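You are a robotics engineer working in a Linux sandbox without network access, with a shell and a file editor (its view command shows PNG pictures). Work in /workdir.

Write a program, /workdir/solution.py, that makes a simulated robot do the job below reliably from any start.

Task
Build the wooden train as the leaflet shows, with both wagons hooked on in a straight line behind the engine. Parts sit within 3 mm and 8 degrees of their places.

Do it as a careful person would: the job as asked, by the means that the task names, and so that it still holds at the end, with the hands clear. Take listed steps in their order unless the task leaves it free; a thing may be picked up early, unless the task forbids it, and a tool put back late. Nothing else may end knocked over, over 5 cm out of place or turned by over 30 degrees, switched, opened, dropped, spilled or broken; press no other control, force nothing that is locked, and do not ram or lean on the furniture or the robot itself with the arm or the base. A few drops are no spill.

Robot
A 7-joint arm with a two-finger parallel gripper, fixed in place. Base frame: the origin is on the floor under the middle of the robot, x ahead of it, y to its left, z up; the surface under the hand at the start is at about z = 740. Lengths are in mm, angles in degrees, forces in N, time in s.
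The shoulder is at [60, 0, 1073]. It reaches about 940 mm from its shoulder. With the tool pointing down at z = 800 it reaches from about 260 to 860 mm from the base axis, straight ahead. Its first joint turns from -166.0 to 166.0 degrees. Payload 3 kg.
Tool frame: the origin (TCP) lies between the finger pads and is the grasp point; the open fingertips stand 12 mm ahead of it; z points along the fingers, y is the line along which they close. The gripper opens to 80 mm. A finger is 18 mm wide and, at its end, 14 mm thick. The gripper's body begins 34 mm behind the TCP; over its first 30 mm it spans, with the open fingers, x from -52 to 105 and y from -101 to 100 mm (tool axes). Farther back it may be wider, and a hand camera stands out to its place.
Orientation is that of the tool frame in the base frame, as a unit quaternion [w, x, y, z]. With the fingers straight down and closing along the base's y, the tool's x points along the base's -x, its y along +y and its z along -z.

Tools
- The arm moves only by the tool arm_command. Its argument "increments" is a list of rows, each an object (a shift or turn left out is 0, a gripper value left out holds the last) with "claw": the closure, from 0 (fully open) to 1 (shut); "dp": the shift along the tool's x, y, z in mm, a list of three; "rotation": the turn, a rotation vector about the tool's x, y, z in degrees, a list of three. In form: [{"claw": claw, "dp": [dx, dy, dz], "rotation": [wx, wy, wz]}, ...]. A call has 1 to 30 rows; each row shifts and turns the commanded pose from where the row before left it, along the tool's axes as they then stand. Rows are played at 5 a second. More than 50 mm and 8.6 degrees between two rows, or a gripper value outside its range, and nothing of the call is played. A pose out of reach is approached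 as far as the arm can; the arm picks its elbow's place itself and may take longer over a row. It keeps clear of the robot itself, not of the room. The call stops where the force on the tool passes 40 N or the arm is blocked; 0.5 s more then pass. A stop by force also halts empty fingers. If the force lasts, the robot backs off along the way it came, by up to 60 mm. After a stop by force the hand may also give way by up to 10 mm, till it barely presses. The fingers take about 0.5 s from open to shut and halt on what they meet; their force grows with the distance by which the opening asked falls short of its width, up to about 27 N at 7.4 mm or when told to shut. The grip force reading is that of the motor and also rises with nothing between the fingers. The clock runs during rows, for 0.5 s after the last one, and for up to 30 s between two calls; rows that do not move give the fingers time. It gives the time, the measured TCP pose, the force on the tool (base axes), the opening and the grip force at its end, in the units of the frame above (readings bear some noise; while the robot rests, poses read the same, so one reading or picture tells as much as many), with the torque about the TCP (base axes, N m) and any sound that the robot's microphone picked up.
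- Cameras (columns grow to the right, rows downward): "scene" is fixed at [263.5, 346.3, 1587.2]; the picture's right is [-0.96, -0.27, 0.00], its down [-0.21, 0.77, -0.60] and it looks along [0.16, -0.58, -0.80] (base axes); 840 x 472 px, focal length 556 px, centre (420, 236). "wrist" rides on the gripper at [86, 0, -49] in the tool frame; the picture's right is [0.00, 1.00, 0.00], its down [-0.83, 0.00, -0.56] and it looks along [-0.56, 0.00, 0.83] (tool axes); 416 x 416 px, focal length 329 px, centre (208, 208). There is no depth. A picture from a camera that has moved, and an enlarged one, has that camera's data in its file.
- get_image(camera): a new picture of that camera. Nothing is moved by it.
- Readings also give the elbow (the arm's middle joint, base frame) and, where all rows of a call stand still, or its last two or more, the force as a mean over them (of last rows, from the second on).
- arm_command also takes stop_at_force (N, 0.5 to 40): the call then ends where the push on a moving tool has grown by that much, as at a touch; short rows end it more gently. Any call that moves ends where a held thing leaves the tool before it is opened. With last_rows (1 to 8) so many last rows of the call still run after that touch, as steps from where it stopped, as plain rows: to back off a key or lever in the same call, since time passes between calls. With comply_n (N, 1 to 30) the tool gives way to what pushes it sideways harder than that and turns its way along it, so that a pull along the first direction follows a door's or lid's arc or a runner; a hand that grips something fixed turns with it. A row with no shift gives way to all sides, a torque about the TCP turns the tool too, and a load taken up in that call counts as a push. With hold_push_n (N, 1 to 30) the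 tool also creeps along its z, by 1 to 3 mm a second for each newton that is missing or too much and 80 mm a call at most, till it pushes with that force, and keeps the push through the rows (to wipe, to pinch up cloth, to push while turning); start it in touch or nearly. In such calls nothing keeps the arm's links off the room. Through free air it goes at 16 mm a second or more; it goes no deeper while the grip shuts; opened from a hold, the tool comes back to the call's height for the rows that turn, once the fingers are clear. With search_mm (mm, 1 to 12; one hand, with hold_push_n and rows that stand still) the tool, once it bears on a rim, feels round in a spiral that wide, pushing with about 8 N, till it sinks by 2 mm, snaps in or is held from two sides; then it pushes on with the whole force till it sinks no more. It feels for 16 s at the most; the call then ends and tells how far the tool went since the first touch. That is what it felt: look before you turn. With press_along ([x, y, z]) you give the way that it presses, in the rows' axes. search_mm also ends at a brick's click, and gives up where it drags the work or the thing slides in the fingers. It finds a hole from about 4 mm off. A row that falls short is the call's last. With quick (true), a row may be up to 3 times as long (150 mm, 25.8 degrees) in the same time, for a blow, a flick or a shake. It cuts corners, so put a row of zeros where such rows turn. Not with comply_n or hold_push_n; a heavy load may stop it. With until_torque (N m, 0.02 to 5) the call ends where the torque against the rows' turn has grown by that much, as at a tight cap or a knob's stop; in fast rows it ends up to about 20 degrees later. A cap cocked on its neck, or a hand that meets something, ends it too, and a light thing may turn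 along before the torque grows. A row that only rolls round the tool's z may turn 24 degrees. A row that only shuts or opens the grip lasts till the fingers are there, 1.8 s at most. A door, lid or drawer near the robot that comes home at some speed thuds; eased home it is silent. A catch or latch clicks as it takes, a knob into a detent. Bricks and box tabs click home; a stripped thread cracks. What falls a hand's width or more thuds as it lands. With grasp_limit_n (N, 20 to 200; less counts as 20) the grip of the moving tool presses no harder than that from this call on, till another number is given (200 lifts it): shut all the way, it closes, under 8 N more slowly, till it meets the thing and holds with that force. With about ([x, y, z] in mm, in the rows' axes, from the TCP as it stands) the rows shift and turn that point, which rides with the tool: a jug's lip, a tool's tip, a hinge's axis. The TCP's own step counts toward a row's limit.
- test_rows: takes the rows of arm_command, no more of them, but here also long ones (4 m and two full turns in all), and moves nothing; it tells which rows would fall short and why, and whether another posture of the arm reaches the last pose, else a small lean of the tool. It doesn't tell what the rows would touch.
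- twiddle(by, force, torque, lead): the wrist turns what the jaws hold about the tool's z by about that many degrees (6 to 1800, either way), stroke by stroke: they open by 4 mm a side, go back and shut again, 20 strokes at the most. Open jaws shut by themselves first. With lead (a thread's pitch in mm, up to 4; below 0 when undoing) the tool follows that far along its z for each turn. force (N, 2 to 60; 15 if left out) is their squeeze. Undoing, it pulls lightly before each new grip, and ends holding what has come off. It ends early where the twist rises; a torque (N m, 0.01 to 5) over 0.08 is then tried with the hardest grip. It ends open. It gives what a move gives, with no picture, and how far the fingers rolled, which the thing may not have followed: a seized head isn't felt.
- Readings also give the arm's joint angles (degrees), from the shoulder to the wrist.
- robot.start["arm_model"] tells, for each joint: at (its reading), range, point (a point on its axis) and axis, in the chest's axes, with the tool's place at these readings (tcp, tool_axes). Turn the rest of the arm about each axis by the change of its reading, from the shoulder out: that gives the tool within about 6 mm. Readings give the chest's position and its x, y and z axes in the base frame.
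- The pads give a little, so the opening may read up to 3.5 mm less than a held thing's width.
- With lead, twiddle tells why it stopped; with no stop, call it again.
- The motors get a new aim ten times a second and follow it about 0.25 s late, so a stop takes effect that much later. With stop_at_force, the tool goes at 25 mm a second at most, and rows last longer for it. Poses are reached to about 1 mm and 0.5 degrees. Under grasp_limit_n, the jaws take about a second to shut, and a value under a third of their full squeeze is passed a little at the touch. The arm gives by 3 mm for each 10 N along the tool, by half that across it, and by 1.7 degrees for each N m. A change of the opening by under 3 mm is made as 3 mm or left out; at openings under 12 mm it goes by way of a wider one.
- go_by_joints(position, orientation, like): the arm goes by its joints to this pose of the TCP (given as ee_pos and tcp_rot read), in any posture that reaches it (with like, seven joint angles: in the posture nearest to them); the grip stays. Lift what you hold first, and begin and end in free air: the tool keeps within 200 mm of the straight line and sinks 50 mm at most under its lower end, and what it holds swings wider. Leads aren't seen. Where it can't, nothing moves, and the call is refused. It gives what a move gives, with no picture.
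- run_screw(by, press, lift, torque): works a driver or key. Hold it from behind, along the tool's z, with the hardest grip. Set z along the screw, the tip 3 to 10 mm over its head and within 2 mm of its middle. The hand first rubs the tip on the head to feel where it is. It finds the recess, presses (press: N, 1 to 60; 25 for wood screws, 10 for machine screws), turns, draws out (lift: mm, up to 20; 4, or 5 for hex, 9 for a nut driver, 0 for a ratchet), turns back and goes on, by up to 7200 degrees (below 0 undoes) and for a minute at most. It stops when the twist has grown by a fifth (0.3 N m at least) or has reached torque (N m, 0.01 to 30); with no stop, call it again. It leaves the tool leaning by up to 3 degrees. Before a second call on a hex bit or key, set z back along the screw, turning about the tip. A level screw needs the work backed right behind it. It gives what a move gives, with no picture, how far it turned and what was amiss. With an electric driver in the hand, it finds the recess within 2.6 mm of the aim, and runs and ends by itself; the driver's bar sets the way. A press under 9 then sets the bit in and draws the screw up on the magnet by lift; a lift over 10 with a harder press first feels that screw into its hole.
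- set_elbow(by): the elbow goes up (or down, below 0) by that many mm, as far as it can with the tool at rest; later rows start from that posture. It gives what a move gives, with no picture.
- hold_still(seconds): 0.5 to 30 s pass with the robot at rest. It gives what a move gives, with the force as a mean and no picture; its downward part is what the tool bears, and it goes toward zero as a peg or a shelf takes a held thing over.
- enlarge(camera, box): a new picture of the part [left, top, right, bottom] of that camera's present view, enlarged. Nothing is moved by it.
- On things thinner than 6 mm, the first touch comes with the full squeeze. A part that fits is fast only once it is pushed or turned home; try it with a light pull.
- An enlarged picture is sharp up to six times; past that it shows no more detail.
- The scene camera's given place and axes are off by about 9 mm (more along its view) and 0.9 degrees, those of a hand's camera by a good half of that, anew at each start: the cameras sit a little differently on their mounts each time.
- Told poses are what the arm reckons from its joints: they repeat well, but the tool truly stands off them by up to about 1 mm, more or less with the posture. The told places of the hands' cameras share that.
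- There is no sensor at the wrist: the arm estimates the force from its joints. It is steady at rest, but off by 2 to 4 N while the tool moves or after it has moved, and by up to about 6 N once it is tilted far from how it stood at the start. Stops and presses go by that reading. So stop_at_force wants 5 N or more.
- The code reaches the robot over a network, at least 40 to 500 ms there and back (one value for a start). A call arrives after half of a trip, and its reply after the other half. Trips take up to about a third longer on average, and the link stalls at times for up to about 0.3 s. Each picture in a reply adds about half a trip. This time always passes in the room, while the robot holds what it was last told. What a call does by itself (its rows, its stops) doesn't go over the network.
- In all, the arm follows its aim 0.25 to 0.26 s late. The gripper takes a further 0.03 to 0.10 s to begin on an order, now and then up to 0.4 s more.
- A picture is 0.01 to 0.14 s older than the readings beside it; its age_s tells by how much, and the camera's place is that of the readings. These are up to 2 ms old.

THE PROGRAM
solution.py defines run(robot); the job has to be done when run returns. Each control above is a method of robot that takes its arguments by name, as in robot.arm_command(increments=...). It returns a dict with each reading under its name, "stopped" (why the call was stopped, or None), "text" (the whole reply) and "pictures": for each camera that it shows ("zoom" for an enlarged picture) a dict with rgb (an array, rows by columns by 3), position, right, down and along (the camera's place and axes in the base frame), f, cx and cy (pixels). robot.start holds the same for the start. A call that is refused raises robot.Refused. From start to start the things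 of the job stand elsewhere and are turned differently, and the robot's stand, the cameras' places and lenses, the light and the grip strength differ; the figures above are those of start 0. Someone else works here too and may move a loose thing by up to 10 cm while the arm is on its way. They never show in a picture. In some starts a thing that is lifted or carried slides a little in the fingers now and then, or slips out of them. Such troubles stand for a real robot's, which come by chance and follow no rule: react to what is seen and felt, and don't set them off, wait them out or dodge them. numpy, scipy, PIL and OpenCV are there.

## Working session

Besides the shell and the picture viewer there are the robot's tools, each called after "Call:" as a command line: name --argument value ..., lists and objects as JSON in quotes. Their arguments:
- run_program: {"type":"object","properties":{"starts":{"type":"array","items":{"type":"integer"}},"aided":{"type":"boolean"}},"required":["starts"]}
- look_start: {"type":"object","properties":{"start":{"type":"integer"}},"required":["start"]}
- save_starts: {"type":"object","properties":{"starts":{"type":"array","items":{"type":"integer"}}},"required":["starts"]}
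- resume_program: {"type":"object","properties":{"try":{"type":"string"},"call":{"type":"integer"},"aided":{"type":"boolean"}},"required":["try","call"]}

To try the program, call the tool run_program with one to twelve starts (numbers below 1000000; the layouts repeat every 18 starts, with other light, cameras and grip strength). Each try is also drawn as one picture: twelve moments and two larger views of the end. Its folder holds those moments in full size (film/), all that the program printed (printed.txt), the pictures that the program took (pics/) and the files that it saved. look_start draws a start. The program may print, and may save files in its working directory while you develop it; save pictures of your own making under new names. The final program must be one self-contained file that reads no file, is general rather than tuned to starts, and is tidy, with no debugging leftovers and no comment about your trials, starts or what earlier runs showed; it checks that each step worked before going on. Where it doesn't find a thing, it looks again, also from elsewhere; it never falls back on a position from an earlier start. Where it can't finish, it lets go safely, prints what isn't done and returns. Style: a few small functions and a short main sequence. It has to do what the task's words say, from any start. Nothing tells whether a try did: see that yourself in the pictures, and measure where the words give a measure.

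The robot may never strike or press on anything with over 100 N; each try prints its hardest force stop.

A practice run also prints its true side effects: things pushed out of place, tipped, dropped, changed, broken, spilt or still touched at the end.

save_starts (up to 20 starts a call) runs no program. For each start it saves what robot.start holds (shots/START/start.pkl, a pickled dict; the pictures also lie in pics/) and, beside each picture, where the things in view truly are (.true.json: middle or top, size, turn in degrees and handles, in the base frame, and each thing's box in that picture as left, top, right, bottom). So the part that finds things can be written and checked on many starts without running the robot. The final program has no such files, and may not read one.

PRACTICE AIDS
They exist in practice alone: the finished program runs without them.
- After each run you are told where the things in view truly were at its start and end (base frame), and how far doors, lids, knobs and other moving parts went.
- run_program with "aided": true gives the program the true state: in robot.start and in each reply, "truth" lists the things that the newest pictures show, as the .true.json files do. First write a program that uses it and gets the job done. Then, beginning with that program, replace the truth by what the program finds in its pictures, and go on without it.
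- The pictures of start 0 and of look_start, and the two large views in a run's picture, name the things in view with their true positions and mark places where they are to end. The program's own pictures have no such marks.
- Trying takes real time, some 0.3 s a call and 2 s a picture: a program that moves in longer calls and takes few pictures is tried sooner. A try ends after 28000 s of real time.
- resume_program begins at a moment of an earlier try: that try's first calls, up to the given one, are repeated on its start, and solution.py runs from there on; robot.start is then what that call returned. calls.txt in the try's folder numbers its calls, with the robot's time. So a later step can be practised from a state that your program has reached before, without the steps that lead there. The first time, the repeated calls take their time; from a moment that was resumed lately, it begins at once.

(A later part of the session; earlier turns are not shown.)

```bash
cd /workdir && cat src/30_vision.py src/35_find.py
```

```text
# ---------------------------------------------------------------- pictures

COLOURS = ('table', 'red', 'orange', 'wood', 'yellow', 'green', 'teal', 'blue', 'white', 'black')
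UNKNOWN = 255


def ramp(x, zero, one):
    return np.clip((x - zero) / (one - zero), 0, 1)


def tones(rgb):
    """Two logarithmic colour differences and the brightness of each pixel."""
    logs = np.log(cv2.GaussianBlur(np.asarray(rgb, np.float32), (0, 0), 1.0) + 8)
    r, g, b = cv2.split(logs)
    return cv2.merge([r - (g + b) / 2, 0.866 * (g - b), logs.max(2)])


def commonest_tint(pictures):
    """The colour that fills most of these pictures: that of the table."""
    tints = np.vstack([tones(p['rgb'])[::4, ::4, :2].reshape(-1, 2) for p in pictures])
    counts, xs, ys = np.histogram2d(*tints.T, bins=150, range=[(-1.5, 1.5)] * 2)
    i, j = np.unravel_index(cv2.GaussianBlur(counts, (0, 0), 2).argmax(), counts.shape)
    return np.array([xs[i], ys[j]]) + 0.01


def table_tone(tone, tint):
    """The table's tone all over a picture, carried on smoothly behind the things on it."""
    small = tone[4::8, 4::8]
    smooth = norm(small - cv2.blur(tone, (9, 9))[4::8, 4::8], axis=2) < 0.04

    def likeness(reference, *widths):
        return smooth * np.exp(-np.sum(((small - reference) / widths) ** 2, 2) / 2) + 1e-12

    mean = np.r_[tint, 0]
    for widths in ((0.03, 0.03, 99), (0.03, 0.03, 0.5), (0.03, 0.03, 0.3)):
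        mean = np.average(small.reshape(-1, 3), 0, likeness(mean, *widths).ravel())
    field, gate = mean, likeness(mean, 0.04, 0.04, 0.3) > 0.1
    for _ in range(2):
        weight = gate * likeness(field, 0.04, 0.04, 0.25)
        mixed = cv2.GaussianBlur(np.dstack([small * weight[..., None], weight]), (0, 0), 5)
        field = (mixed[..., :3] + 0.05 * mean) / (mixed[..., 3:] + 0.05)
    return cv2.resize(field.astype(np.float32), tone.shape[1::-1])


def colour_maps(rgb, tint):
    """For each of COLOURS, how well each pixel matches it (0 to 1)."""
    tone = tones(rgb)
    x, y, level = cv2.split(tone - table_tone(tone, tint))
    strength, hue = cv2.cartToPolar(x, y, angleInDegrees=True)
    bluish = -0.7 * (x + y)

    def band(low, high, least, soft=8):
        off = np.abs(wrap(hue - (low + high) / 2)) - (high - low) / 2
        return ramp(off, soft, 0) * ramp(strength, 0.6 * least, least)

    pale = ramp(strength, 0.55, 0.4)
    white = np.maximum(ramp(bluish, 0.04, 0.09) * ramp(level, -0.6, -0.35), ramp(level, 0.15, 0.3))
    dark = np.maximum(ramp(level, -0.6, -0.9), ramp(bluish, 0.03, 0.08) * ramp(level, -0.2, -0.45))
    maps = {'table': ramp(strength, 0.12, 0.06) * ramp(np.abs(level + 0.3), 0.7, 0.5),
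            'red': band(-20, 10, 0.45), 'orange': band(16, 34, 0.45), 'wood': band(20, 50, 0.17),
            'yellow': band(42, 70, 0.35, 6), 'green': band(135, 176, 0.25),
            'teal': band(182, 203, 0.4), 'blue': band(203, 235, 0.6),
            'white': white * pale * ramp(bluish, -0.08, -0.02), 'black': dark * pale}
    return np.stack([maps[colour] for colour in COLOURS]).astype(np.float32)


class View:
    """A picture with its camera; `cover` lists (shape, pose) of the hand's things in view."""

    def __init__(self, picture, correction=np.eye(4), cover=(), tint=None):
        axes = np.c_[picture['right'], picture['down'], picture['along']]
        self.told = pose(picture['position'], Rotation.from_matrix(axes).as_rotvec(degrees=True))
        self.pose = self.told @ correction
        self.f = picture['f']
        self.centre = np.array([picture['cx'], picture['cy']]) - 0.5
        self.image = cv2.GaussianBlur(np.asarray(picture['rgb'], np.float32), (0, 0), 0.7)
        self.size = np.array(self.image.shape[1::-1])
        self.cover = list(cover)
        self.colours = None if tint is None else colour_maps(picture['rgb'], tint)

    @property
    def eye(self):
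        return self.pose[:3, 3]

    def project(self, points):
        local = (points - self.eye) @ self.pose[:3, :3]
        return self.centre + self.f * local[..., :2] / np.maximum(local[..., 2:], 1e-3)

    def inside(self, pixels, margin=3):
        return np.all((pixels >= margin) & (pixels <= self.size - 1 - margin), axis=-1)

    def ground(self, pixels, z=TABLE):
        """Where the rays of these pixels meet the level plane at height z."""
        flat = (np.asarray(pixels, float) - self.centre) / self.f
        rays = np.concatenate([flat, np.ones_like(flat[..., :1])], -1) @ self.pose[:3, :3].T
        return self.eye + rays * (z - self.eye[2]) / np.minimum(rays[..., 2:], -1e-3)

    def scale(self, point):
        """Pixels to the millimetre at a point."""
        return self.f / max((point - self.eye) @ self.pose[:3, 2], 1.0)

    def outline(self, corners):
        """The polygon that a convex solid covers in the picture."""
        depth = (corners - self.eye) @ self.pose[:3, 2] - 20
        if depth.min() < 0:
            ahead, behind = np.meshgrid(np.flatnonzero(depth > 0), np.flatnonzero(depth <= 0))
            a, b = corners[ahead.ravel()], corners[behind.ravel()]
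            share = (depth[ahead] / (depth[ahead] - depth[behind])).reshape(-1, 1)
            corners = np.vstack([corners[depth > 0], a + (b - a) * share])
        if len(corners) < 3:
            return None
        return cv2.convexHull(self.project(corners).astype(np.float32))[:, 0]

    def paint(self, bodies, size=None, origin=(0, 0), zoom=1.0, only=None):
        """A picture of colour numbers (0 where nothing is) of (shape, pose) bodies."""
        canvas = np.zeros(tuple(self.size[::-1] if size is None else size), np.uint8)
        for shape, T in bodies:
            patches = [(COLOURS.index(c), v) for c, v in zip(shape.colours, shape.corners)]
            patches += [(UNKNOWN, rim) for rim, facing in shape.rims
                        if facing * T[:3, 2] @ (self.eye - apply(T, rim[0])) > 0]
            for number, corners in patches:
                polygon = self.outline(apply(T, corners)) if only in (None, number) else None
                if polygon is not None:
                    polygon = ((polygon - origin + 0.5) * zoom - 0.5) * 8
                    cv2.fillConvexPoly(canvas, polygon.round().astype(np.int32), number, shift=3)
        return canvas

    def steps(self, pixels, normals, reach):
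        """Offset and strength of the best colour step along each normal, within reach."""
        s = np.arange(-np.ceil(reach) - 1, np.ceil(reach) + 1.1, 0.5)
        line = pixels[:, None] + normals[:, None] * s[:, None]
        aside = normals[:, None, ::-1] * (1, -1)
        profile = sum(cv2.remap(self.image, (line + k * aside).astype(np.float32), None,
                                cv2.INTER_LINEAR, borderMode=cv2.BORDER_REPLICATE)
                      for k in (-1, 0, 1)) / 3
        change = profile[:, 2:] - profile[:, :-2]
        grey = change.mean(2)
        step = np.sqrt(grey ** 2 + 3 * np.sum((change - grey[..., None]) ** 2, 2))
        step /= profile[:, 1:-1].mean(2) + 50
        before, at, after, s = step[:, :-2], step[:, 1:-1], step[:, 2:], s[2:-2]
        merit = (at >= before) * (at >= after) * np.minimum(at, 0.2) * np.exp(-(s / reach) ** 2)
        best = np.arange(len(pixels)), merit.argmax(1)
        bend = np.minimum(before[best] - 2 * at[best] + after[best], -1e-6)
        offset = s[best[1]] + 0.25 * np.clip((before[best] - after[best]) / bend, -1, 1)
        return offset, ramp(at[best], 0.02, 0.07) * (merit[best] > 0)


# ---------------------------------------------------------------- fitting models to edges

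def in_sight(points, shape, T, view, blockers):
    """Numbers of those of a shape's points that show in the view, and their share of all that
    the shape itself doesn't hide."""
    chosen = np.flatnonzero(~shape.hides(points, apply(inv(T), view.eye)))
    count = max(len(chosen), 1)
    chosen = chosen[view.inside(view.project(apply(T, points[chosen])))]
    for margin, bodies in ((-1.0, view.cover), (0.3, blockers)):
        for other, where in bodies:
            local, eye = apply(inv(where) @ T, points[chosen]), apply(inv(where), view.eye)
            aside = norm(np.cross(unit(local - eye), other.centre - eye), axis=1)
            if np.any(aside < other.radius):
                chosen = chosen[~other.hides(local, eye, margin)]
    return chosen, len(chosen) / count


def visible_edges(shape, T, view, blockers):
    """Like in_sight, for the points of the shape's outline and sharp edges."""
    sight = unit(apply(inv(T), view.eye) - shape.edge)
    left, right = np.sum(sight * shape.left, 1), np.sum(sight * shape.right, 1)
    edges = np.flatnonzero((left * right < 0) | (shape.sharp & (left > 0.1) & (right > 0.1)))
    chosen, share = in_sight(shape.edge[edges], shape, T, view, blockers)
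    return edges[chosen], share


def match_edges(shape, T, view, chosen, reach):
    """For edge points: their places, offsets to the picture's edges (px), weights, and how
    the offsets change per mm of the points' movement."""
    points = apply(T, shape.edge[chosen])
    pixels = view.project(points)
    along = unit(view.project(points + 0.1 * shape.tangent[chosen] @ T[:3, :3].T) - pixels)
    normals = along[:, ::-1] * (-1, 1)
    offset, strength = view.steps(pixels, normals, reach)
    slope = np.stack([np.sum((view.project(points + 0.01 * axis) - pixels) * normals, 1) * 100
                      for axis in np.eye(3)], 1)
    return points, offset, strength, slope


def motion_rows(points, slope, frame):
    """How the offsets change with a shift and turn about the axes of a frame."""
    local = slope @ frame[:3, :3]
    return np.c_[local, np.radians(np.cross(apply(inv(frame), points), local))]


def fit(shape, T, views, blockers, spread, axes=np.eye(4), reaches=(4, 2.5, 1.5, 1, 0.7)):
    """Move a pose to where the shape's edges meet those of the pictures.

    spread is how far it may be off along and about the given axes. Returns the pose, the share
    of its visible edges that were found in the last view, and the share of edges that is visible.
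    """
    frame = axes.copy()
    frame[:3, 3] = apply(T, shape.centre)
    prior, change, start = np.diag(1 / np.square(spread)), np.zeros(6), inv(frame) @ T
    seen_at, support, share = None, 0.0, 0.0
    for reach in reaches:
        if seen_at is None or norm(change - seen_at) > 1.5:
            seen_at = change.copy()
            sights = [(view, *visible_edges(shape, T, view, blockers)) for view in views]
            sights = [sight for sight in sights if len(sight[1]) >= 12]
            if not sights:
                return T, 0.0, 0.0
            share = max(sight[2] for sight in sights)
        normal, right = prior.copy(), -prior @ change
        moved = frame @ pose(change[:3], change[3:])
        for view, chosen, _ in sights:
            pixels = max(2.0, reach * view.scale(frame[:3, 3]))
            points, offset, strength, slope = match_edges(shape, T, view, chosen, pixels)
            rows = motion_rows(points, slope, moved)
            weight = strength / (1 + (2.5 * offset / pixels) ** 2) ** 2
            normal += rows.T @ (rows * weight[:, None])
            right += rows.T @ (weight * offset)
            support = np.mean((strength > 0.3) & (np.abs(offset) < 0.6 * pixels))
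        change = change + np.linalg.solve(normal, right)
        T = frame @ pose(change[:3], change[3:]) @ start
    return T, support, share


# ---------------------------------------------------------------- finding things by colour

def open_pixels(view, blockers):
    """Where neither the hand nor one of the blockers is in the picture."""
    hidden = cv2.dilate(view.paint(view.cover), np.ones((7, 7))) | view.paint(blockers)
    return cv2.dilate(hidden, np.ones((3, 3))) == 0


def window(view, shape, T, spare):
    """Corner and size of a square of the picture round a thing, with `spare` mm to each side."""
    middle = apply(T, shape.centre)
    half = int(min(1.2 * (shape.radius + spare) * view.scale(middle), view.size.max())) + 4
    return view.project(middle).round().astype(int) - half, 2 * half


def crop(image, corner, size):
    """A square of an image, zero where it lies outside."""
    return cv2.warpAffine(image.astype(np.float32), np.float32(np.c_[np.eye(2), -corner]), (size, size))


def overlap(colour, shape, T, view, free):
    """How well a thing's outline and colours match the picture, and how much of it shows."""
    corner, size = window(view, shape, T, 5)
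    if np.any(corner > view.size) or np.any(corner + size < 0):
        return 0.0, 0.0
    painted, free = view.paint([(shape, T)], (size, size), corner), crop(free, corner, size) > 0
    own = crop(view.colours[COLOURS.index(colour)], corner, size)
    depth = cv2.distanceTransform(np.uint8(painted == 0), cv2.DIST_L2, 3)
    halo = (depth > 2) & (depth < 3 + 0.3 * np.count_nonzero(painted) ** 0.5) & free
    hits, area = 0.0, 0
    for number in np.setdiff1d(painted, (0, UNKNOWN)):
        patch = (painted == number) & free
        hits += crop(view.colours[number], corner, size)[patch].sum()
        area += patch.sum()
    shows = np.count_nonzero(painted[free]) / max(np.count_nonzero(painted), 1)
    return hits / max(area + own[halo].sum(), 1), shows


def presence(part, T, views, blockers, spread=(2, 2, 2, 6, 6, 1)):
    """How well a part's colour and edges show near a pose (0 to 1; None if hidden), and where."""
    shape, scores = part.shape, []
    views = [view for view in views if in_sight(shape.skin, shape, T, view, blockers)[1] > 0.2]
    T = fit(shape, T, views, blockers, spread, reaches=(4, 3, 2, 1.5, 1.2, 1))[0]
    for view in views:
        points = apply(T, shape.skin[in_sight(shape.skin, shape, T, view, blockers)[0]])
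        columns, rows = view.project(points).round().astype(int).T
        colour = view.colours[COLOURS.index(part.kind.colour), rows, columns]
        support = fit(shape, T, [view], blockers, (0.1,) * 6, reaches=(1.2,))[1]
        scores.append((colour.sum() / (len(colour) + 1) + support) / 2)
    return np.mean(scores) if scores else None, T


def seated(part, T, seat):
    """Is the pose T that of a part in its seat, with the play that it has there?"""
    away = norm(apply(T, part.shape.centre) - apply(seat, part.shape.centre))
    return away < 3.5 and between(T[:3, 2], seat[:3, 2]) < 12


def at_home(part, seat, views, blockers):
    """How well a part shows in its seat, upright or leaning to a side; None if it is hidden."""
    starts = [seat @ pose((0, 0, 7), (lean, 0, 0)) @ shift(z=-7) for lean in part.kind.rocks]
    fits = [presence(part, T, views, blockers, (0.5, 0.5, 0.2, 1, 1, 0.5)) for T in starts]
    scores = [score * seated(part, T, seat) for score, T in fits if score is not None]
    return max(scores, default=None)


def colour_peak(colour, places, views, blockers):
    """The point by one of the places where the views show most of a colour that no blocker has."""
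    number, maps = COLOURS.index(colour), []
    for view in views:
        known = cv2.dilate(view.paint(view.cover + blockers, only=number), np.ones((5, 5)))
        blur = min(6 * view.scale(places.mean(0)), 15)
        maps.append(cv2.GaussianBlur(view.colours[number] * (known == 0), (0, 0), blur))
    for _ in range(2):
        merit = 0
        for view, spare in zip(views, maps):
            columns, rows = view.project(places).clip(0, view.size - 1).astype(int).T
            merit += spare[rows, columns] * view.inside(view.project(places))
        peak = places[merit.argmax()]
        places = peak + np.array(list(product(range(-12, 13, 2), repeat=3)))
    return peak


def askew(part, places, views, blockers):
    """Scores and poses of a round part that lies anyhow by one of the places."""
    peak = colour_peak(part.kind.colour, places, views, blockers)
    body = [c for paint, c in zip(part.shape.colours, part.shape.corners) if paint != 'wood']
    middle = (np.vstack(body).min(0) + np.vstack(body).max(0)) / 2
    for tilt, azimuth in product((25, 60, 90, 120, 155), range(0, 360, 45)):
        start = pose(peak, (0, 0, azimuth)) @ spin(y=tilt) @ shift(*-middle)
        score, T = presence(part, start, views, blockers, (2, 2, 2, 8, 8, 8))
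        if score is not None:
            azimuth = np.degrees(np.arctan2(T[1, 2], T[0, 2]))
            yield score, pose(T[:3, 3], (0, 0, azimuth)) @ spin(y=between(T[:3, 2], UP))


def whereabouts(part, seat, views, blockers):
    """The seat if a part is in it, its pose if it is perched above that, and else None."""
    score = at_home(part, seat, views, blockers)
    if score is None or score > 0.7:
        return seat
    leans = [(0, 0)] + [(24 * x, 24 * y) for x, y, _ in circle(1, n=8)]
    fits = [presence(part, seat @ pose((0, 0, rise), (*lean, 0)), views, blockers)
            for rise, lean in product((5, 12), leans)]
    if part.kind.turn == 0:
        fits += askew(part, apply(seat, part.shape.skin + 8 * UP), views, blockers)
    score, T = max(((score + 0.08, seat) if seated(part, T, seat) else (score, T)
                    for score, T in [(score, seat)] + fits if score is not None),
                   key=lambda entry: entry[0])
    return T if score > 0.5 else None


def strangers(view, colours, blockers):
    """Places on the table where the view shows a thing of these colours that is no blocker."""
    free = cv2.erode(np.uint8(open_pixels(view, blockers)), np.ones((21, 21)))
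    painted = view.colours[[COLOURS.index(colour) for colour in colours]].max(0) > 0.8
    solid = cv2.morphologyEx(painted * free, cv2.MORPH_OPEN, np.ones((9, 9)))
    _, _, stats, middles = cv2.connectedComponentsWithStats(solid)
    places, areas = view.ground(middles[1:], TABLE + 10), stats[1:, cv2.CC_STAT_AREA]
    return [place for place, area in zip(places, areas) if area > 150 * view.scale(place) ** 2]


def guesses(thing, rest, view, free):
    """Rough poses of a thing on the blobs of its colours; `rest` is the way it lies."""
    paints = [thing.kind.colour] + [part.kind.colour for part, _ in thing.load[::-1]]
    mains, numbers = ([COLOURS.index(colour) for colour in dict.fromkeys(colours)][:4]
                      for colours in (paints, paints + thing.shape.colours))
    own = np.uint8(view.colours[mains].max(0) * free > 0.5)
    if thing.load:
        own = cv2.morphologyEx(own, cv2.MORPH_CLOSE, np.ones((5, 5)))
    solid = cv2.morphologyEx(own, cv2.MORPH_OPEN, np.ones((4, 4)))
    _, _, stats, middles = cv2.connectedComponentsWithStats(solid)
    centre, turn = apply(rest, thing.shape.centre), thing.kind.turn if rest[2, 2] > 0.9 else 360
    for area, middle in zip(stats[1:, cv2.CC_STAT_AREA], middles[1:]):
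        foot = view.ground(middle, TABLE + centre[2]) - (0, 0, centre[2])
        poses = [pose(foot, (0, 0, yaw)) @ shift(*-centre[:2]) @ rest
                 for yaw in range(0, max(turn, 1), 4 if thing.shape.radius > 50 else 10)]
        corner, size = window(view, thing.shape, poses[0], 0)
        expected = np.isin(view.paint([(thing.shape, poses[0])], (size, size), corner), mains).sum()
        if not 0.2 * expected < area < 4 * expected or polar(foot)[1] > 1100:
            continue
        slack, zoom, found = size // 4, min(1, 120 / size), []
        maps = [crop((2 * view.colours[n] - 1) * free, corner - slack, size + 2 * slack) for n in numbers]
        patch = cv2.resize(np.dstack(maps), None, fx=zoom, fy=zoom, interpolation=cv2.INTER_AREA)
        for T in poses:
            painted = view.paint([(thing.shape, T)], (round(size * zoom),) * 2, corner, zoom)
            template = np.float32(painted[..., None] == numbers)
            _, merit, _, at = cv2.minMaxLoc(cv2.matchTemplate(patch, template, cv2.TM_CCORR))
            there = view.ground(middle + np.array(at) / zoom - slack, TABLE + centre[2]) - foot
            found.append((merit / zoom ** 2, shift(*there[:2]) @ T))
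        best = int(np.argmax([merit for merit, _ in found]))
        for i in (best, best - len(found) // 2) if turn == 360 else (best,):
            if found[i][0] > 0.25 * expected:
                yield found[i][1]


def likeness(colour, shape, T, views, frees, blockers):
    """How well edges and colours agree with a pose (0 to 1), and how many views' worth show it."""
    total, shown = 0.0, 1e-6
    for view, free in zip(views, frees):
        if overlap(colour, shape, T, view, free)[1] > 0.3:
            near, support, _ = fit(shape, T, [view], blockers, flat(2, 1), reaches=(4, 2.5, 1.2))
            match, shows = overlap(colour, shape, near, view, free)
            total, shown = total + shows ** 2 * (match + support) / 2, shown + shows ** 2
    return total / shown, shown


def flat(slide, turn):
    """The spread of a thing that rests on the table."""
    return slide, slide, 0.01, 0.01, 0.01, turn


def find(thing, views, blockers, rests=(np.eye(4),), hints=()):
    """Poses at which a thing shows in the views, with their likeness, the best first."""
    frees, found = [open_pixels(view, blockers) for view in views], []
    for view, free in zip(views, frees):
        for T in chain(*[guesses(thing, rest, view, free) for rest in rests], hints):
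            if any(score > 0.75 and norm(twist(inv(T) @ other)) < 20 for score, other in found):
                continue
            T, support, _ = fit(thing.shape, T, [view], blockers, flat(5, 6), reaches=(7, 5, 4, 3, 2))
            if support > 0.5 and overlap(thing.kind.colour, thing.shape, T, view, free)[0] > 0.3:
                score, shown = likeness(thing.kind.colour, thing.shape, T, views, frees, blockers)
                found.append((score * min(1, 0.5 + shown), T))
    return sorted(found, key=lambda entry: -entry[0])


def standing(thing, views, blockers):
    """Score and pose of a thing on the table, near to where it was; a vehicle may have rolled."""
    free, starts = open_pixels(views[-1], blockers), [thing.kind.grounded(thing.pose)]
    if thing.kind.turn == 360:
        starts += [starts[0] @ shift(x) for x in (5, -5, 10, -10, 15, -15)]
        starts += [starts[0] @ spin(z=180)] * thing.loose
    best = 0.0, thing.pose
    for start in starts:
        T, support, _ = fit(thing.shape, start, views, blockers, (3, 3, 0.5, 0.1, 0.1, 3),
                            reaches=(5, 4, 2.5, 1.5, 1, 0.7))
        match = overlap(thing.kind.colour, thing.shape, T, views[-1], free)[0]
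        if support > 0.4 and match > 0.2 and (support + match) / 2 > best[0] + 0.005:
            best = (support + match) / 2, T
        if support > 0.85 and match > 0.8:
            break
    return best


def find_leaflet(shape, views):
    """The pose at which the sheet's foot and sides best part white from other colours."""
    inner = [(15, y) for y in np.linspace(-190, 190, 11)]
    outer = [(-15, y) for _, y in inner]
    for side, up in product((-1, 1), (30, 70, 110, 150, 190)):
        inner, outer = inner + [(up, side * 197)], outer + [(up, side * 225)]
    probes = apply(spin(y=-60), np.c_[inner + outer, np.zeros(2 * len(inner))]).clip(min=(-99, -999, 0))
    whites = [np.where(open_pixels(view, []), cv2.blur(view.colours[COLOURS.index('white')], (9, 9)), np.nan)
              for view in views]
    middle = np.median([polar(view.eye)[0] for view in views])
    grid = np.array(list(product(np.arange(-50, 51, 2.5) + middle, range(450, 950, 20), range(-60, 61, 5))))
    for _ in range(2):
        places = SHOULDER[0] + grid[:, 1] * np.exp(1j * np.radians(grid[:, 0]))
        turned = places[:, None] + np.exp(1j * np.radians(grid[:, :1] + grid[:, 2:])) * (probes[:, :2] @ (1, 1j))
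        points = np.dstack([turned.real, turned.imag, np.broadcast_to(TABLE + probes[:, 2], turned.shape)])
        merit = 0
        for view, white in zip(views, whites):
            pixels = view.project(points).astype(np.float32)
            seen = cv2.remap(white.astype(np.float32), pixels, None, cv2.INTER_NEAREST, borderValue=np.nan)
            merit += np.nansum(seen[:, :len(inner)] - seen[:, len(inner):] - 0.3, 1)
        best = merit.argmax()
        T = pose((places[best].real, places[best].imag, TABLE), (0, 0, grid[best, 0] + grid[best, 2]))
        grid = grid[best] + np.array(list(product(np.linspace(-1, 1, 9), repeat=3))) * (2.5, 20, 5)
    return fit(shape, T, views, [], flat(10, 3), reaches=(12, 8, 5, 4))[:2]


# ---------------------------------------------------------------- the camera's place on the hand

def reconcile(shape, poses, views):
    """The correction of the told camera pose under which a thing's poses in several views agree.

    Returns the common pose, the correction, and the greatest disagreement left, in pixels.
    """
    marks = shape.skin[::50]
    seen = [view.project(apply(T, marks)) for T, view in zip(poses, views)]

    def unpack(x):
        return levelled(poses[0]) @ pose((*x[:2], 0), (0, 0, x[2])), pose(x[3:6], x[6:])

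    def misses(x):
        T, correction = unpack(x)
        for view in views:
            view.pose = view.told @ correction
        return np.ravel([view.project(apply(T, marks)) - at for view, at in zip(views, seen)])

    result = least_squares(lambda x: np.r_[misses(x), x[3:] * (1, 1, 1, 5, 5, 5)], np.zeros(9),
                           loss='soft_l1')
    return (*unpack(result.x), np.sqrt(np.mean(misses(result.x).reshape(len(views), -1) ** 2, 1)).max())


def calibrate(shape, T, correction, views, blockers):
    """Fit a thing's pose on the table and the camera's correction to the edges in all views."""
    for reach in (5, 4, 3, 2, 1.5, 1, 0.7, 0.7):
        normal, right = np.diag(1 / np.square(flat(5, 5) + (5, 5, 5, 1, 1, 1))), np.zeros(12)
        for view in views:
            chosen, _ = visible_edges(shape, T, view, blockers)
            pixels = max(2.0, reach * view.scale(T[:3, 3]))
            points, offset, strength, slope = match_edges(shape, T, view, chosen, pixels)
            rows = np.c_[motion_rows(points, slope, T), -motion_rows(points, slope, view.pose)]
            weight = strength / (1 + (2.5 * offset / pixels) ** 2) ** 2
            normal += rows.T @ (rows * weight[:, None])
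            right += rows.T @ (weight * offset)
        change = np.linalg.solve(normal, right)
        T, correction = T @ pose(change[:3], change[3:6]), correction @ pose(change[6:9], change[9:])
        for view in views:
            view.pose = view.told @ correction
    return T, correction
```

```bash
cd /workdir && cat src/40_arm.py src/50_plan.py
```

```text
# ---------------------------------------------------------------- the arm

FLANGE, LINK = 207.0, 88.0  # from the TCP back to the last joint, and from there to the wrist
LEEWAY = 3.0  # how far a move under way may pass the limits that a plan has to keep


def polar(point):
    """Azimuth and distance of a point about the arm's first joint."""
    x, y = point[:2] - SHOULDER[:2]
    return np.degrees(np.arctan2(y, x)), np.hypot(x, y)


def hand_pose(azimuth, radius, z, roll=0.0, lean_out=0.0, lean_aside=0.0):
    """A tool pose in polar terms. At roll 0 the camera is on the side of the base."""
    return (shift(*SHOULDER[:2]) @ spin(z=azimuth) @ pose((radius, 0, z), (lean_aside, -lean_out, 0))
            @ spin(z=roll) @ spin(y=180))


def hand_terms(T):
    """The inverse of hand_pose."""
    azimuth, radius = polar(T[:3, 3])
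    local = spin(z=-azimuth) @ T @ spin(y=180)
    axis = np.cross((0, 0, 1), local[:3, 2])
    lean = unit(axis) * np.degrees(np.arctan2(norm(axis), local[2, 2]))
    roll = wrap(heading(spin(*-lean) @ local) - 45) + 45
    return np.array([azimuth, radius, T[2, 3], roll, -lean[1], lean[0]])


def posture(T):
    """Joint angles with the elbow on top, and the wrist's place as seen from the shoulder."""
    x, y, z = T[:3, :3].T
    flange = wrist = T[:3, 3] - FLANGE * z - SHOULDER
    upper, lower = 326.6, 392.8
    for _ in range(4):
        span, out = norm(wrist), unit(wrist * (1, 1, 0))
        rise = np.arcsin(wrist[2] / span)
        beta, gamma = (np.arccos(np.clip((a * a + span ** 2 - b * b) / (2 * a * span), -1, 1))
                       for a, b in ((upper, lower), (lower, upper)))
        pitch = rise - gamma - np.radians(12.1)
        forearm = np.cos(pitch) * out + np.sin(pitch) * UP
        under, left = np.sin(pitch) * out - np.cos(pitch) * UP, np.array([-out[1], out[0], 0])
        way = -1 if z @ under < -abs(z @ left) else 1
        swivel = np.arctan2(way * z @ left, max(way * z @ under, 0.2 - abs(z @ left)))
        hinge = np.cos(swivel) * left - np.sin(swivel) * under
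        turn = np.arctan2(-hinge @ x, hinge @ y)
        wrist = flange + LINK * (np.cos(turn) * x + np.sin(turn) * y)
    joints = np.degrees([np.arctan2(wrist[1], wrist[0]), -rise - beta, 0, beta + gamma, swivel,
                         way * np.arccos(forearm @ z), -turn]) + (0, 75.4, 0, 26.7, 0, 0, 0)
    joints[6] = wrap(joints[6] + 45) - 45
    return joints, wrist


def strain(T, leeway=0.0):
    """0 for an easy pose, rising toward the arm's limits, infinite beyond them."""
    joints, wrist = posture(T)
    span, roll, swivel = norm(wrist), abs(joints[6] + 45), abs(joints[4])
    if max(span - 718, joints[3] - 169, (swivel - 85) / 5, -20 - joints[5], roll - 156,
           (between(T[:3, 2], -UP) - 63.5) / 2) > leeway:
        return np.inf
    return sum(max(0, excess) for excess in (span - 685, joints[3] - 160, (swivel - 45) / 2,
                                             -joints[5], (roll - 120) / 5))


def paced(route, length, angle, speed):
    """Poses of route(0..1), one a row, with a soft start and end; speed is in mm a row."""
    rows = max(length / speed, angle / min(7.5, speed / 3), 1)
    ramp_rows = int(min(2, rows / 2))
    steps = np.r_[np.arange(1, ramp_rows + 1), np.full(int(np.ceil(rows)) - ramp_rows, ramp_rows + 1),
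                  np.arange(ramp_rows, 0, -1)]
    return [route(s) for s in np.cumsum(steps) / steps.sum()]


def line(a, b, speed=40):
    step = twist(inv(a) @ b)
    return paced(lambda s: a @ pose(s * step[:3], s * step[3:]), norm(step[:3]), norm(step[3:]), speed)


def arc(a, b, speed=40):
    """Like line, but round the base, so that the wrist's roll stays within its range."""
    start, step = hand_terms(a), hand_terms(b) - hand_terms(a)
    length = norm([np.radians(step[0]) * max(start[1], start[1] + step[1]), step[1], step[2]])
    angle = norm([abs(step[0] + step[3]) + 0.3 * abs(step[0]), *step[4:]])
    return paced(lambda s: hand_pose(*(start + s * step)), length, 1.1 * angle, speed)


class Arm:
    """The robot's controls, in terms of tool poses; `aim` is the commanded pose."""

    def __init__(self, robot):
        self.robot, self.opening, self.adrift = robot, 80.0, False
        self.read(robot.start)
        self.aim = self.tool

    def read(self, reply):
        w, x, y, z = reply['tcp_rot']
        self.tool = pose(reply['ee_pos'], Rotation.from_quat([x, y, z, w]).as_rotvec(degrees=True))
        self.reply, self.width = reply, reply['grip_width']
        return reply.get('stopped')

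    def follow(self, poses, rest=0, **options):
        """Play the poses; returns why the arm stopped early, if it did."""
        pairs = list(zip([self.aim] + poses, poses))
        steps = [twist(inv(a) @ b) for a, b in pairs]
        rows = [{'dp': s[:3].tolist(), 'rotation': s[3:].tolist()} for s in steps] + [{}] * rest
        self.aim = poses[-1]
        for chunk in np.array_split(rows, -(-len(rows) // 30)):
            stopped = self.read(self.robot.arm_command(increments=list(chunk), **options))
            if stopped:
                way = [T for a, b in pairs for T in line(a, b, 0.3)]
                self.aim, self.adrift = min(way, key=lambda T: sum(differ(T, self.tool))), True
                return stopped
        return None

    def move(self, T, speed=40, rest=0, **options):
        return self.follow(line(self.aim, T, speed), rest, **options)

    def rub(self, way, force):
        """Go that way in touch with something, and keep pressing on it."""
        poses = [self.aim] * 3 + line(self.aim, shift(*way) @ self.aim, 4)
        stopped = self.follow(poses, hold_push_n=force)
        self.aim, self.adrift = self.tool, True
        return stopped

    def jump(self, T):
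        """Go to a pose in free air by the joints, ending with the elbow on top."""
        x, y, z, w = Rotation.from_matrix(T[:3, :3]).as_quat().tolist()
        try:
            stopped = self.read(self.robot.go_by_joints(
                position=T[:3, 3].tolist(), orientation=[w, x, y, z], like=posture(T)[0].tolist()))
        except self.robot.Refused:
            return self.follow(arc(self.aim, T), rest=1)
        self.aim, self.adrift = self.tool if stopped else T, bool(stopped)
        return stopped

    def jaws(self, opening, rest=0):
        self.opening = float(np.clip(opening, 0, 80))
        self.read(self.robot.arm_command(increments=[{'claw': 1 - self.opening / 80}] + [{}] * rest))

    def picture(self):
        return self.robot.get_image(camera='wrist')['pictures']['wrist']


# ---------------------------------------------------------------- room and reach

Move = namedtuple('Move', 'cost thing grasp start goal')
NO_MOVE = Move(np.inf, None, None, None, None)


class Thing:
    """A part or vehicle; `load` lists (part, seat) of what it bears, `grasp` how it is held.

    It is `loose` till it is in its place, and `perched` if it stands askew above that place.
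    """

    def __init__(self, name, kind, T=None):
        self.name, self.kind, self.shape, self.pose = name, kind, kind.shape, T
        self.load, self.grasp, self.loose = [], None, bool(kind.grips) and name != 'engine'
        self.perched = False

    @property
    def body(self):
        return self.shape, self.pose

    def bear(self, load):
        self.load = load
        self.shape = self.kind.shape.joined([(part.shape, seat) for part, seat in load])


def cloud(bodies):
    return np.vstack([apply(T, shape.skin) for shape, T in bodies]).astype(np.float32)


def gaps(points, T, boxes, enough=25.0):
    """For boxes given in the frame T, the distance (up to `enough`) to the nearest point."""
    found = np.full(len(boxes), float(enough))
    for i, (low, high) in enumerate(boxes):
        middle, half = apply(T, (low + high) / 2), (high - low) / 2
        extent = np.abs(T[:3, :3]) @ (half + enough)
        near = points[points[:, 2] > middle[2] - extent[2]]
        near = near[np.abs(near[:, 0] - middle[0]) < extent[0]]
        near = near[np.abs(near[:, 1] - middle[1]) < extent[1]]
        found[i] = (np.abs((near - middle) @ T[:3, :3]) - half).max(1).min(initial=enough)
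    return found


def lowest(T, boxes):
    """The height of the boxes' lowest corner."""
    return min(apply(T, boxes.mean(1))[:, 2] - np.ptp(boxes, axis=1) @ np.abs(T[2, :3]) / 2)


def around(points, T, reach=330):
    return points[norm(points[:, :2] - T[:2, 3], axis=1) < reach]


def room(points, T, boxes, enough):
    """Like gaps, for the hand's boxes and the arm's wrist."""
    wrist = apply(inv(T), SHOULDER + posture(T)[1]) + np.array([[[-55] * 3, [55] * 3]])
    return gaps(points, T, np.vstack([boxes, wrist]), enough)


class Grasp:
    """A way to hold a thing: the tool's pose in the thing's frame, and the jaws' widths.

    With a width of 0 the fingers are shut, and drag the thing by its top.
    """

    def __init__(self, tool, width, cost=0.0):
        self.tool, self.width, self.cost = tool, width, cost
        self.opening = min(width + 13, 80) if width else 0
        self.boxes = hand_boxes(self.opening)

    def bother(self, T, points, leeway=0.0):
        """The cost of using the grasp on the thing at T, among these obstacles."""
        tool = T @ self.tool
        if lowest(tool, self.boxes) < TABLE + 1.5 - leeway:
            return np.inf
        cost = max(strain(tool, leeway), strain(raised(tool, 60), leeway))
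        if np.isfinite(cost):
            free = room(points, tool, self.boxes, 12)
            cost += np.sum(100 / free - 100 / 12) if free.min() > 2 - leeway / 2 else np.inf
        return cost


def upright_grasps(kind):
    for (point, azimuths, width, cost), tilt in product(kind.grips, TILTS):
        for azimuth in azimuths if kind.turn else (0,):
            tool = pose(point, (0, 0, azimuth)) @ spin(y=180 + tilt)
            yield Grasp(tool @ shift(z=np.clip((30 - abs(tilt)) / 1.5, -10, 0)), width, cost + abs(tilt))


def fallen_grasps(kind, rest):
    """Grasps by which a fallen thing can be raised, and rough ones to get it out of a corner."""
    lying, heights = kind.rests[rest], kind.falls[rest - 1][1]
    for azimuth, width in sorted({(a, grip[2]) for grip in kind.grips for a in grip[1]}):
        if abs(spin(z=azimuth)[:3, 1] @ lying[2, :3]) < 0.05:
            for z, tilt in product(heights, range(-180, 180, 3)):
                tool = pose((0, 0, z), (0, 0, azimuth)) @ spin(y=180 + tilt) @ shift(z=-4)
                lean = between((lying @ tool)[:3, 2], -UP)
                if lean < 60:
                    yield Grasp(tool, width, (lean + abs(tilt) + z - heights[0]) / 2)
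    for azimuth, tilt in product(ACROSS + ALONG if kind.turn else AROUND, (0, 20, -20, 42)):
        low, high = bounds(kind.shape, spin(z=-azimuth) @ lying)[0]
        middle = (*(low + high)[:2] / 2, max(14, high[2] - 22))
        if high[1] - low[1] < 70:
            tool = inv(lying) @ spin(z=azimuth) @ pose(middle, (0, 180 + tilt, 0))
            yield Grasp(tool, high[1] - low[1], 100 + abs(tilt))


@lru_cache(maxsize=None)
def grasps(kind, shape, rest):
    """The ways to hold a thing that lies in a rest, with the hand clear of it and of the table."""
    found, lying = [], kind.rests[rest]
    for grasp in fallen_grasps(kind, rest) if rest else upright_grasps(kind):
        lack = max(0, 2 - lowest(lying @ grasp.tool, grasp.boxes))
        grasp.tool = shift(*lack * lying[2, :3]) @ grasp.tool
        if lack < 4 and gaps(shape.skin, grasp.tool, grasp.boxes, 2).min() > 1.5:
            found.append(grasp)
    return found


@lru_cache(maxsize=None)
def drags(kind, shape, rest):
    """The ways to set the shut fingers on top of a thing that lies in a rest."""
    lying = kind.rests[rest]
    body = [c for paint, c in zip(shape.colours, shape.corners) if paint == kind.colour]
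    top = *apply(lying, np.vstack(body).mean(0))[:2], bounds(shape, lying)[0, 1, 2]
    return [Grasp(inv(lying) @ pose(top, (0, 0, roll)) @ spin(y=180 + tilt) @ shift(-tilt / 5, 0, -12),
                  0, abs(tilt) / 2)
            for tilt, roll in product((0, 12, -12, 24, -24), range(0, 360, 30))]


def alike(kind, T):
    """The turns of a pose about the vertical that make no difference to a thing."""
    angles = range(0, 360, 360 if kind.rest(T) else kind.turn or 15)
    return [pose(T[:3, 3], (0, 0, angle)) @ shift(*-T[:3, 3]) @ T
            for angle in (kind.entry if kind.entry and T[2, 3] > TABLE + 50 else angles)]


def best_move(thing, goal, points):
    """The cheapest way to move a thing to a goal among obstacles; with no goal, to pick it up."""
    kind = thing.kind
    if thing.grasp:
        goals = alike(kind, thing.pose if goal is None else goal)
        costs = [0 if goal is None else thing.grasp.bother(T, points, LEEWAY - 1) for T in goals]
        return Move(min(costs), thing, thing.grasp, thing.pose, goals[np.argmin(costs)])
    rest, here, best = kind.rest(thing.pose), around(points, thing.pose), NO_MOVE
    start = thing.pose if thing.perched else kind.grounded(thing.pose)
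    starts = [start] if kind.turn or rest else [start @ spin(z=turn) for turn in AROUND]
    goals, there = (starts, None) if goal is None else (alike(kind, goal), around(points, goal))
    for grasp in sorted(grasps(kind, thing.shape, rest), key=lambda grasp: grasp.cost):
        if grasp.cost >= best.cost or lowest(goals[0] @ grasp.tool, grasp.boxes) < TABLE:
            continue
        costs = np.array([[grasp.cost + grasp.bother(T, here)] for T in starts])
        if goal is not None and costs.min() < best.cost:
            first, last = ([hand_terms(T @ grasp.tool)[3] for T in Ts] for Ts in (starts, goals))
            costs = costs + [grasp.bother(T, there) for T in goals]
            costs += np.abs(np.subtract.outer(first, last)) / 60
        i, j = np.unravel_index(costs.argmin(), costs.shape)
        if costs[i, j] < best.cost:
            best = Move(costs[i, j], thing, grasp, starts[i], goals[j])
    return best


def stances(thing):
    """Ways to let go of a thing over the origin, with their costs; upright is best.

    Where the hand can't turn a fallen thing all the way, it may be let go a little short. As a
    last resort, a held thing is put down as it hangs from the upright hand.
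    """
    kind, up = thing.kind, thing.pose[2, :3]
    if thing.grasp:
        hanging = spin(y=180) @ inv(thing.grasp.tool)
        yield 500, landed(thing.shape, shift(*-hanging[:3, 3]) @ hanging)
    for rest in kind.rests[:1 if up[2] > 0.9 else None]:
        if rest[2, 2] < -0.2 and rest is not kind.rests[kind.rest(thing.pose)]:
            continue
        axis, cost = np.cross(rest[2, :3], up), 200 * (1 - rest[2, 2]) ** 2
        for share in (0, 0.5, 1) if norm(axis) > 0.4 else (0,):
            leaning = rest @ spin(*-share * (kind.lean if rest[2, 2] > 0.9 else 14) * unit(axis))
            yield cost + 20 * share, landed(thing.shape, leaning)


def turns(kind, stance):
    """The headings worth trying for a thing that is put down in a stance."""
    return range(0, 360 if kind.rest(stance) else max(kind.turn, 1), 45)


def aloft(T, z):
    """A pose raised to the height z, or as near to it as the arm gets."""
    lack = z - T[2, 3]
    while lack > 0 and np.isinf(strain(raised(T, lack))):
        lack -= 5
    return raised(T, max(lack, 0))


def route(start, end, points, boxes):
    """Poses from one place to another: up, round the base at the least clear height, and down."""
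    ends = hand_terms(start), hand_terms(end)
    ways = sorted(product((2000, 560, 430), range(0, 331, 30)), key=lambda w: w[1] + 6e4 / w[0])
    for least, (radius, rise) in product((15, 6), ways):
        z = max(start[2, 3], end[2, 3]) + rise
        first, last = aloft(start, z), aloft(end, z)
        inner = [hand_pose(t[0], radius, z, *t[3:]) for t in ends if t[1] > radius]
        corners = [first] + inner + [last]
        level = [T for p, q in zip(corners, corners[1:]) if not np.allclose(p, q) for T in arc(p, q)]
        if z < 1150 and all(np.isfinite(strain(T, LEEWAY)) and room(points, T, boxes, least).min() >= least
                            for T in level):
            up, down = ([] if np.allclose(p, q) else line(p, q) for p, q in ((start, first), (last, end)))
            return up + level + down or [end]
    raise NoWay('no clear way for the hand')


class Layout:
    """Where everything is, and what to move next."""

    def __init__(self):
        self.kinds, self.things, self.area, self.placed = catalogue(), [], None, {}
        self.unchecked = []
        self.missing = [Thing(name, kind) for name, kind in self.kinds.items()
                        for _ in range(max(1, [step[0] for step in STEPS].count(name)))]
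        self.fixtures = [(Shape([('white', lathe([(105, 0), (105, 450)]))]), shift(60, 0, TABLE))]

    @property
    def todo(self):
        return [step for step in range(len(STEPS)) if step not in self.placed]

    def attach(self, step, thing, carrier):
        """Note that a step is done, which is yet to be checked."""
        seat = shift(*STEPS[step][2])
        self.placed[step], thing.loose, thing.pose = thing, False, carrier.pose @ seat
        if thing.kind.turn < 360:
            carrier.bear(carrier.load + [(thing, seat)])
            self.things.remove(thing)
        self.doubt(carrier)

    def doubt(self, *vehicles):
        self.unchecked += [vehicle for vehicle in vehicles if vehicle not in self.unchecked]

    def detach(self, thing, carrier):
        """Note that a part is not in its seat after all."""
        self.placed = {step: part for step, part in self.placed.items() if part is not thing}
        carrier.bear([entry for entry in carrier.load if entry[0] is not thing])
        thing.loose = True
        self.missing.append(thing)

    def named(self, name):
        return [thing for thing in self.things if thing.name == name]

    def lose(self, thing):
        """Note that a thing is not where it was thought to be."""
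        if thing.perched:
            return self.try_seat(thing)
        self.things.remove(thing)
        self.missing.append(thing)
        if thing.load:
            self.doubt(thing)

    def try_seat(self, thing):
        """Take a part to be in its seat, till a look at the vehicle tells better."""
        step = next(step for step in self.todo if STEPS[step][0] == thing.name)
        thing.perched = False
        self.attach(step, thing, next(t for t in self.things + self.missing if t.name == STEPS[step][1]))

    def found(self, thing, T, perched=False):
        thing.pose, thing.perched = T, perched
        self.missing.remove(thing)
        self.things.append(thing)

    def bodies(self, *but):
        return self.fixtures + [t.body for t in self.things if t not in but and not t.grasp]

    def seat(self, step):
        """Where the part of a step belongs, as the train stands now."""
        _, carrier, place, _ = STEPS[step]
        if self.named(carrier)[0].loose:
            return self.seat([s[0] for s in STEPS].index(carrier)) @ shift(*place)
        return self.named(carrier)[0].pose @ shift(*place)

    def coming(self, until):
        """The bodies that the train gains before a step."""
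        return [(self.kinds[STEPS[step][0]].shape, self.seat(step)) for step in self.todo if step < until]

    def next_move(self):
        """The move that does the next step, or one that makes room for it; and which it is."""
        step = self.todo[0]
        goal = self.seat(step)
        part = min(self.named(STEPS[step][0]), key=lambda t: norm(t.pose[:2, 3] - goal[:2, 3]))
        move = best_move(part, goal, cloud(self.bodies(part)))
        for parking in self.preparations(part, step, move.cost):
            if parking.thing:
                return parking, False
        if not move.thing:
            raise Trouble(f'no way to move the {part.name}')
        return move, True

    def preparations(self, part, step, cost):
        """Moves that are due before a step, or that would make it cost less."""
        goal, loose = self.seat(step), [thing for thing in self.things if thing.loose]
        now, new = self.bodies(*loose), self.coming(step + 1)
        for thing in loose:
            if thing is not part and norm(thing.pose[:2, 3] - goal[:2, 3]) < 250:
                before, after = (best_move(thing, None, cloud(b)).cost for b in (now, now + new))
                covered = gaps(cloud([thing.body]), goal, bounds(part.shape))[0] < 12
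                if covered or after > max(40, before + 20):
                    yield self.parking(thing)
                    yield self.dragging(thing)
        fallen = part.kind.rest(part.pose) > 0
        if fallen and (cost > 100 or any(part.kind.rocks)):
            yield self.parking(part)
        if cost > 50:
            yield self.clearing(part, goal, cost - 30)
        if not fallen and np.isinf(cost):
            yield self.parking(part)
        if np.isinf(cost):
            yield self.dragging(part)

    def clearing(self, thing, goal, limit, depth=0):
        """The parking of a loose thing without which a move would cost less than the limit."""
        others = [t for t in self.things if t.loose and t is not thing]
        move = best_move(thing, goal, cloud(self.bodies(thing, *others)))
        if move.cost >= limit or not others:
            return NO_MOVE
        ends = move.start, move.goal
        other = max(others, key=lambda t: sum(move.grasp.bother(T, cloud([t.body])) for T in ends))
        hand = hand_shape(round(move.grasp.opening), None)
        return self.parking(other, [(hand, T @ move.grasp.tool) for T in ends], depth)

    def outside(self, places):
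        """How far places lie outside the area that is known to be table."""
        return (places @ self.area.equations[:, :2].T + self.area.equations[:, 2]).max(1)

    def spots(self, thing, reserved):
        """Free places on the table within easy reach, away from the train that is to come and
        from other reserved bodies; the best first."""
        low, high = self.area.min_bound, self.area.max_bound
        grid = np.array(list(product(*(np.arange(a, b, 15) for a, b in zip(low, high)))))
        size = norm(thing.shape.skin[:, :2], axis=1).max()
        clouds = cloud(self.bodies(thing)), cloud(self.coming(len(STEPS)) + list(reserved))
        others, train = (cKDTree(points[points[:, 2] < TABLE + 100][::3, :2]).query(grid)[0] - size
                         for points in clouds)
        radius, way = norm(grid - SHOULDER[:2], axis=1), norm(grid - thing.pose[:2, 3], axis=1)
        berth = 140 if thing.kind.rest(thing.pose) else 60
        cost = (np.maximum(0, berth - others) + np.maximum(0, 90 - train) / 2 + way / 20
                + np.maximum(0, np.abs(radius - 500) - 140) / 2)
        cost[(self.outside(grid) > -size) | (others < 15) | (train < 25)] = np.inf
        while np.isfinite(cost.min()):
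            best = grid[cost.argmin()]
            cost[norm(grid - best, axis=1) < berth / 2] = np.inf
            yield best

    def dragging(self, thing):
        """A drag along the table that gets a thing away from what it lies against."""
        kind, best = thing.kind, NO_MOVE
        if thing.perched:
            return best
        start, rest = kind.grounded(thing.pose), kind.rest(thing.pose)
        points = around(cloud(self.bodies(thing)), start, 450)
        tree, edge = cKDTree(points), max(self.outside(start[None, :2, 3])[0], -20) + 5

        def berth(T):
            return min(40, tree.query(apply(T, thing.shape.skin), distance_upper_bound=40)[0].min())

        for turn in range(0, 360, 180 if rest and not kind.turn else 45):
            way = (start @ inv(kind.rests[rest]) @ spin(z=turn))[:3, 0]
            path = [shift(*length * way) @ start for length in range(0, 121, 15)]
            berths = [berth(T) for T in path]
            for grasp in drags(kind, thing.shape, rest):
                bother = 0
                for i, T in enumerate(path):
                    if (bother > best.cost or berths[i] < min(berths[0], 4) - 2
                            or self.outside(T[None, :2, 3])[0] > edge):
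                        break
                    bother = max(bother, grasp.cost + grasp.bother(T, points))
                    cost = bother + 5 * i + 4 * (40 - berths[i])
                    if i > 1 and cost < best.cost:
                        best = Move(cost, thing, grasp, start, T)
        return best

    def sequel(self, thing, goal, points):
        """The cost of what comes after putting a thing down: seating it, or else raising it."""
        parked = Thing(thing.name, thing.kind, thing.kind.grounded(goal))
        if thing.kind.rest(goal) == 0:
            step = max(i for i, s in enumerate(STEPS) if s[0] == thing.name)
            later = cloud(self.bodies(*[t for t in self.things if t.loose]) + self.coming(step))
            return min(300, best_move(parked, self.seat(step), later).cost)
        place = pose((*goal[:2, 3], TABLE), (0, 0, polar(goal[:3, 3])[0]))
        costs = (best_move(parked, place @ spin(z=turn) @ stance, points).cost
                 for _, stance in stances(parked) if 0.3 < stance[2, 2] - parked.pose[2, 2] < 1.3
                 for turn in turns(thing.kind, stance))
        return next(filter(np.isfinite, costs), 1000)

    def parking(self, thing, reserved=(), depth=0):
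        """A move to a free place from which the thing can later go to its seat."""
        points, best = cloud(self.bodies(thing)), NO_MOVE
        lifting = best_move(thing, None, points).cost
        if lifting > 90 and depth < 3:
            best = self.clearing(thing, None, lifting - 40, depth + 1)
        if best.thing or np.isinf(lifting):
            return best
        least, spots = np.inf, list(islice(self.spots(thing, reserved), 8))
        choices = [(toll + 12 * rank, pose((*spot, TABLE), (0, 0, polar(spot)[0] + turn)) @ stance)
                   for (toll, stance), (rank, spot) in product(stances(thing), enumerate(spots))
                   for turn in turns(thing.kind, stance)]
        moves = ((toll, best_move(thing, goal, points))
                 for toll, goal in sorted(choices, key=lambda choice: choice[0]) if toll + 70 < least)
        for toll, move in islice(((toll, move) for toll, move in moves if move.cost < np.inf), 25):
            cost = toll + move.cost
            cost += self.sequel(thing, move.goal, points) if cost < least else 0
            if cost < least and (cost < 1000 + toll or thing.grasp):
                best, least = move, cost
        return best
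```

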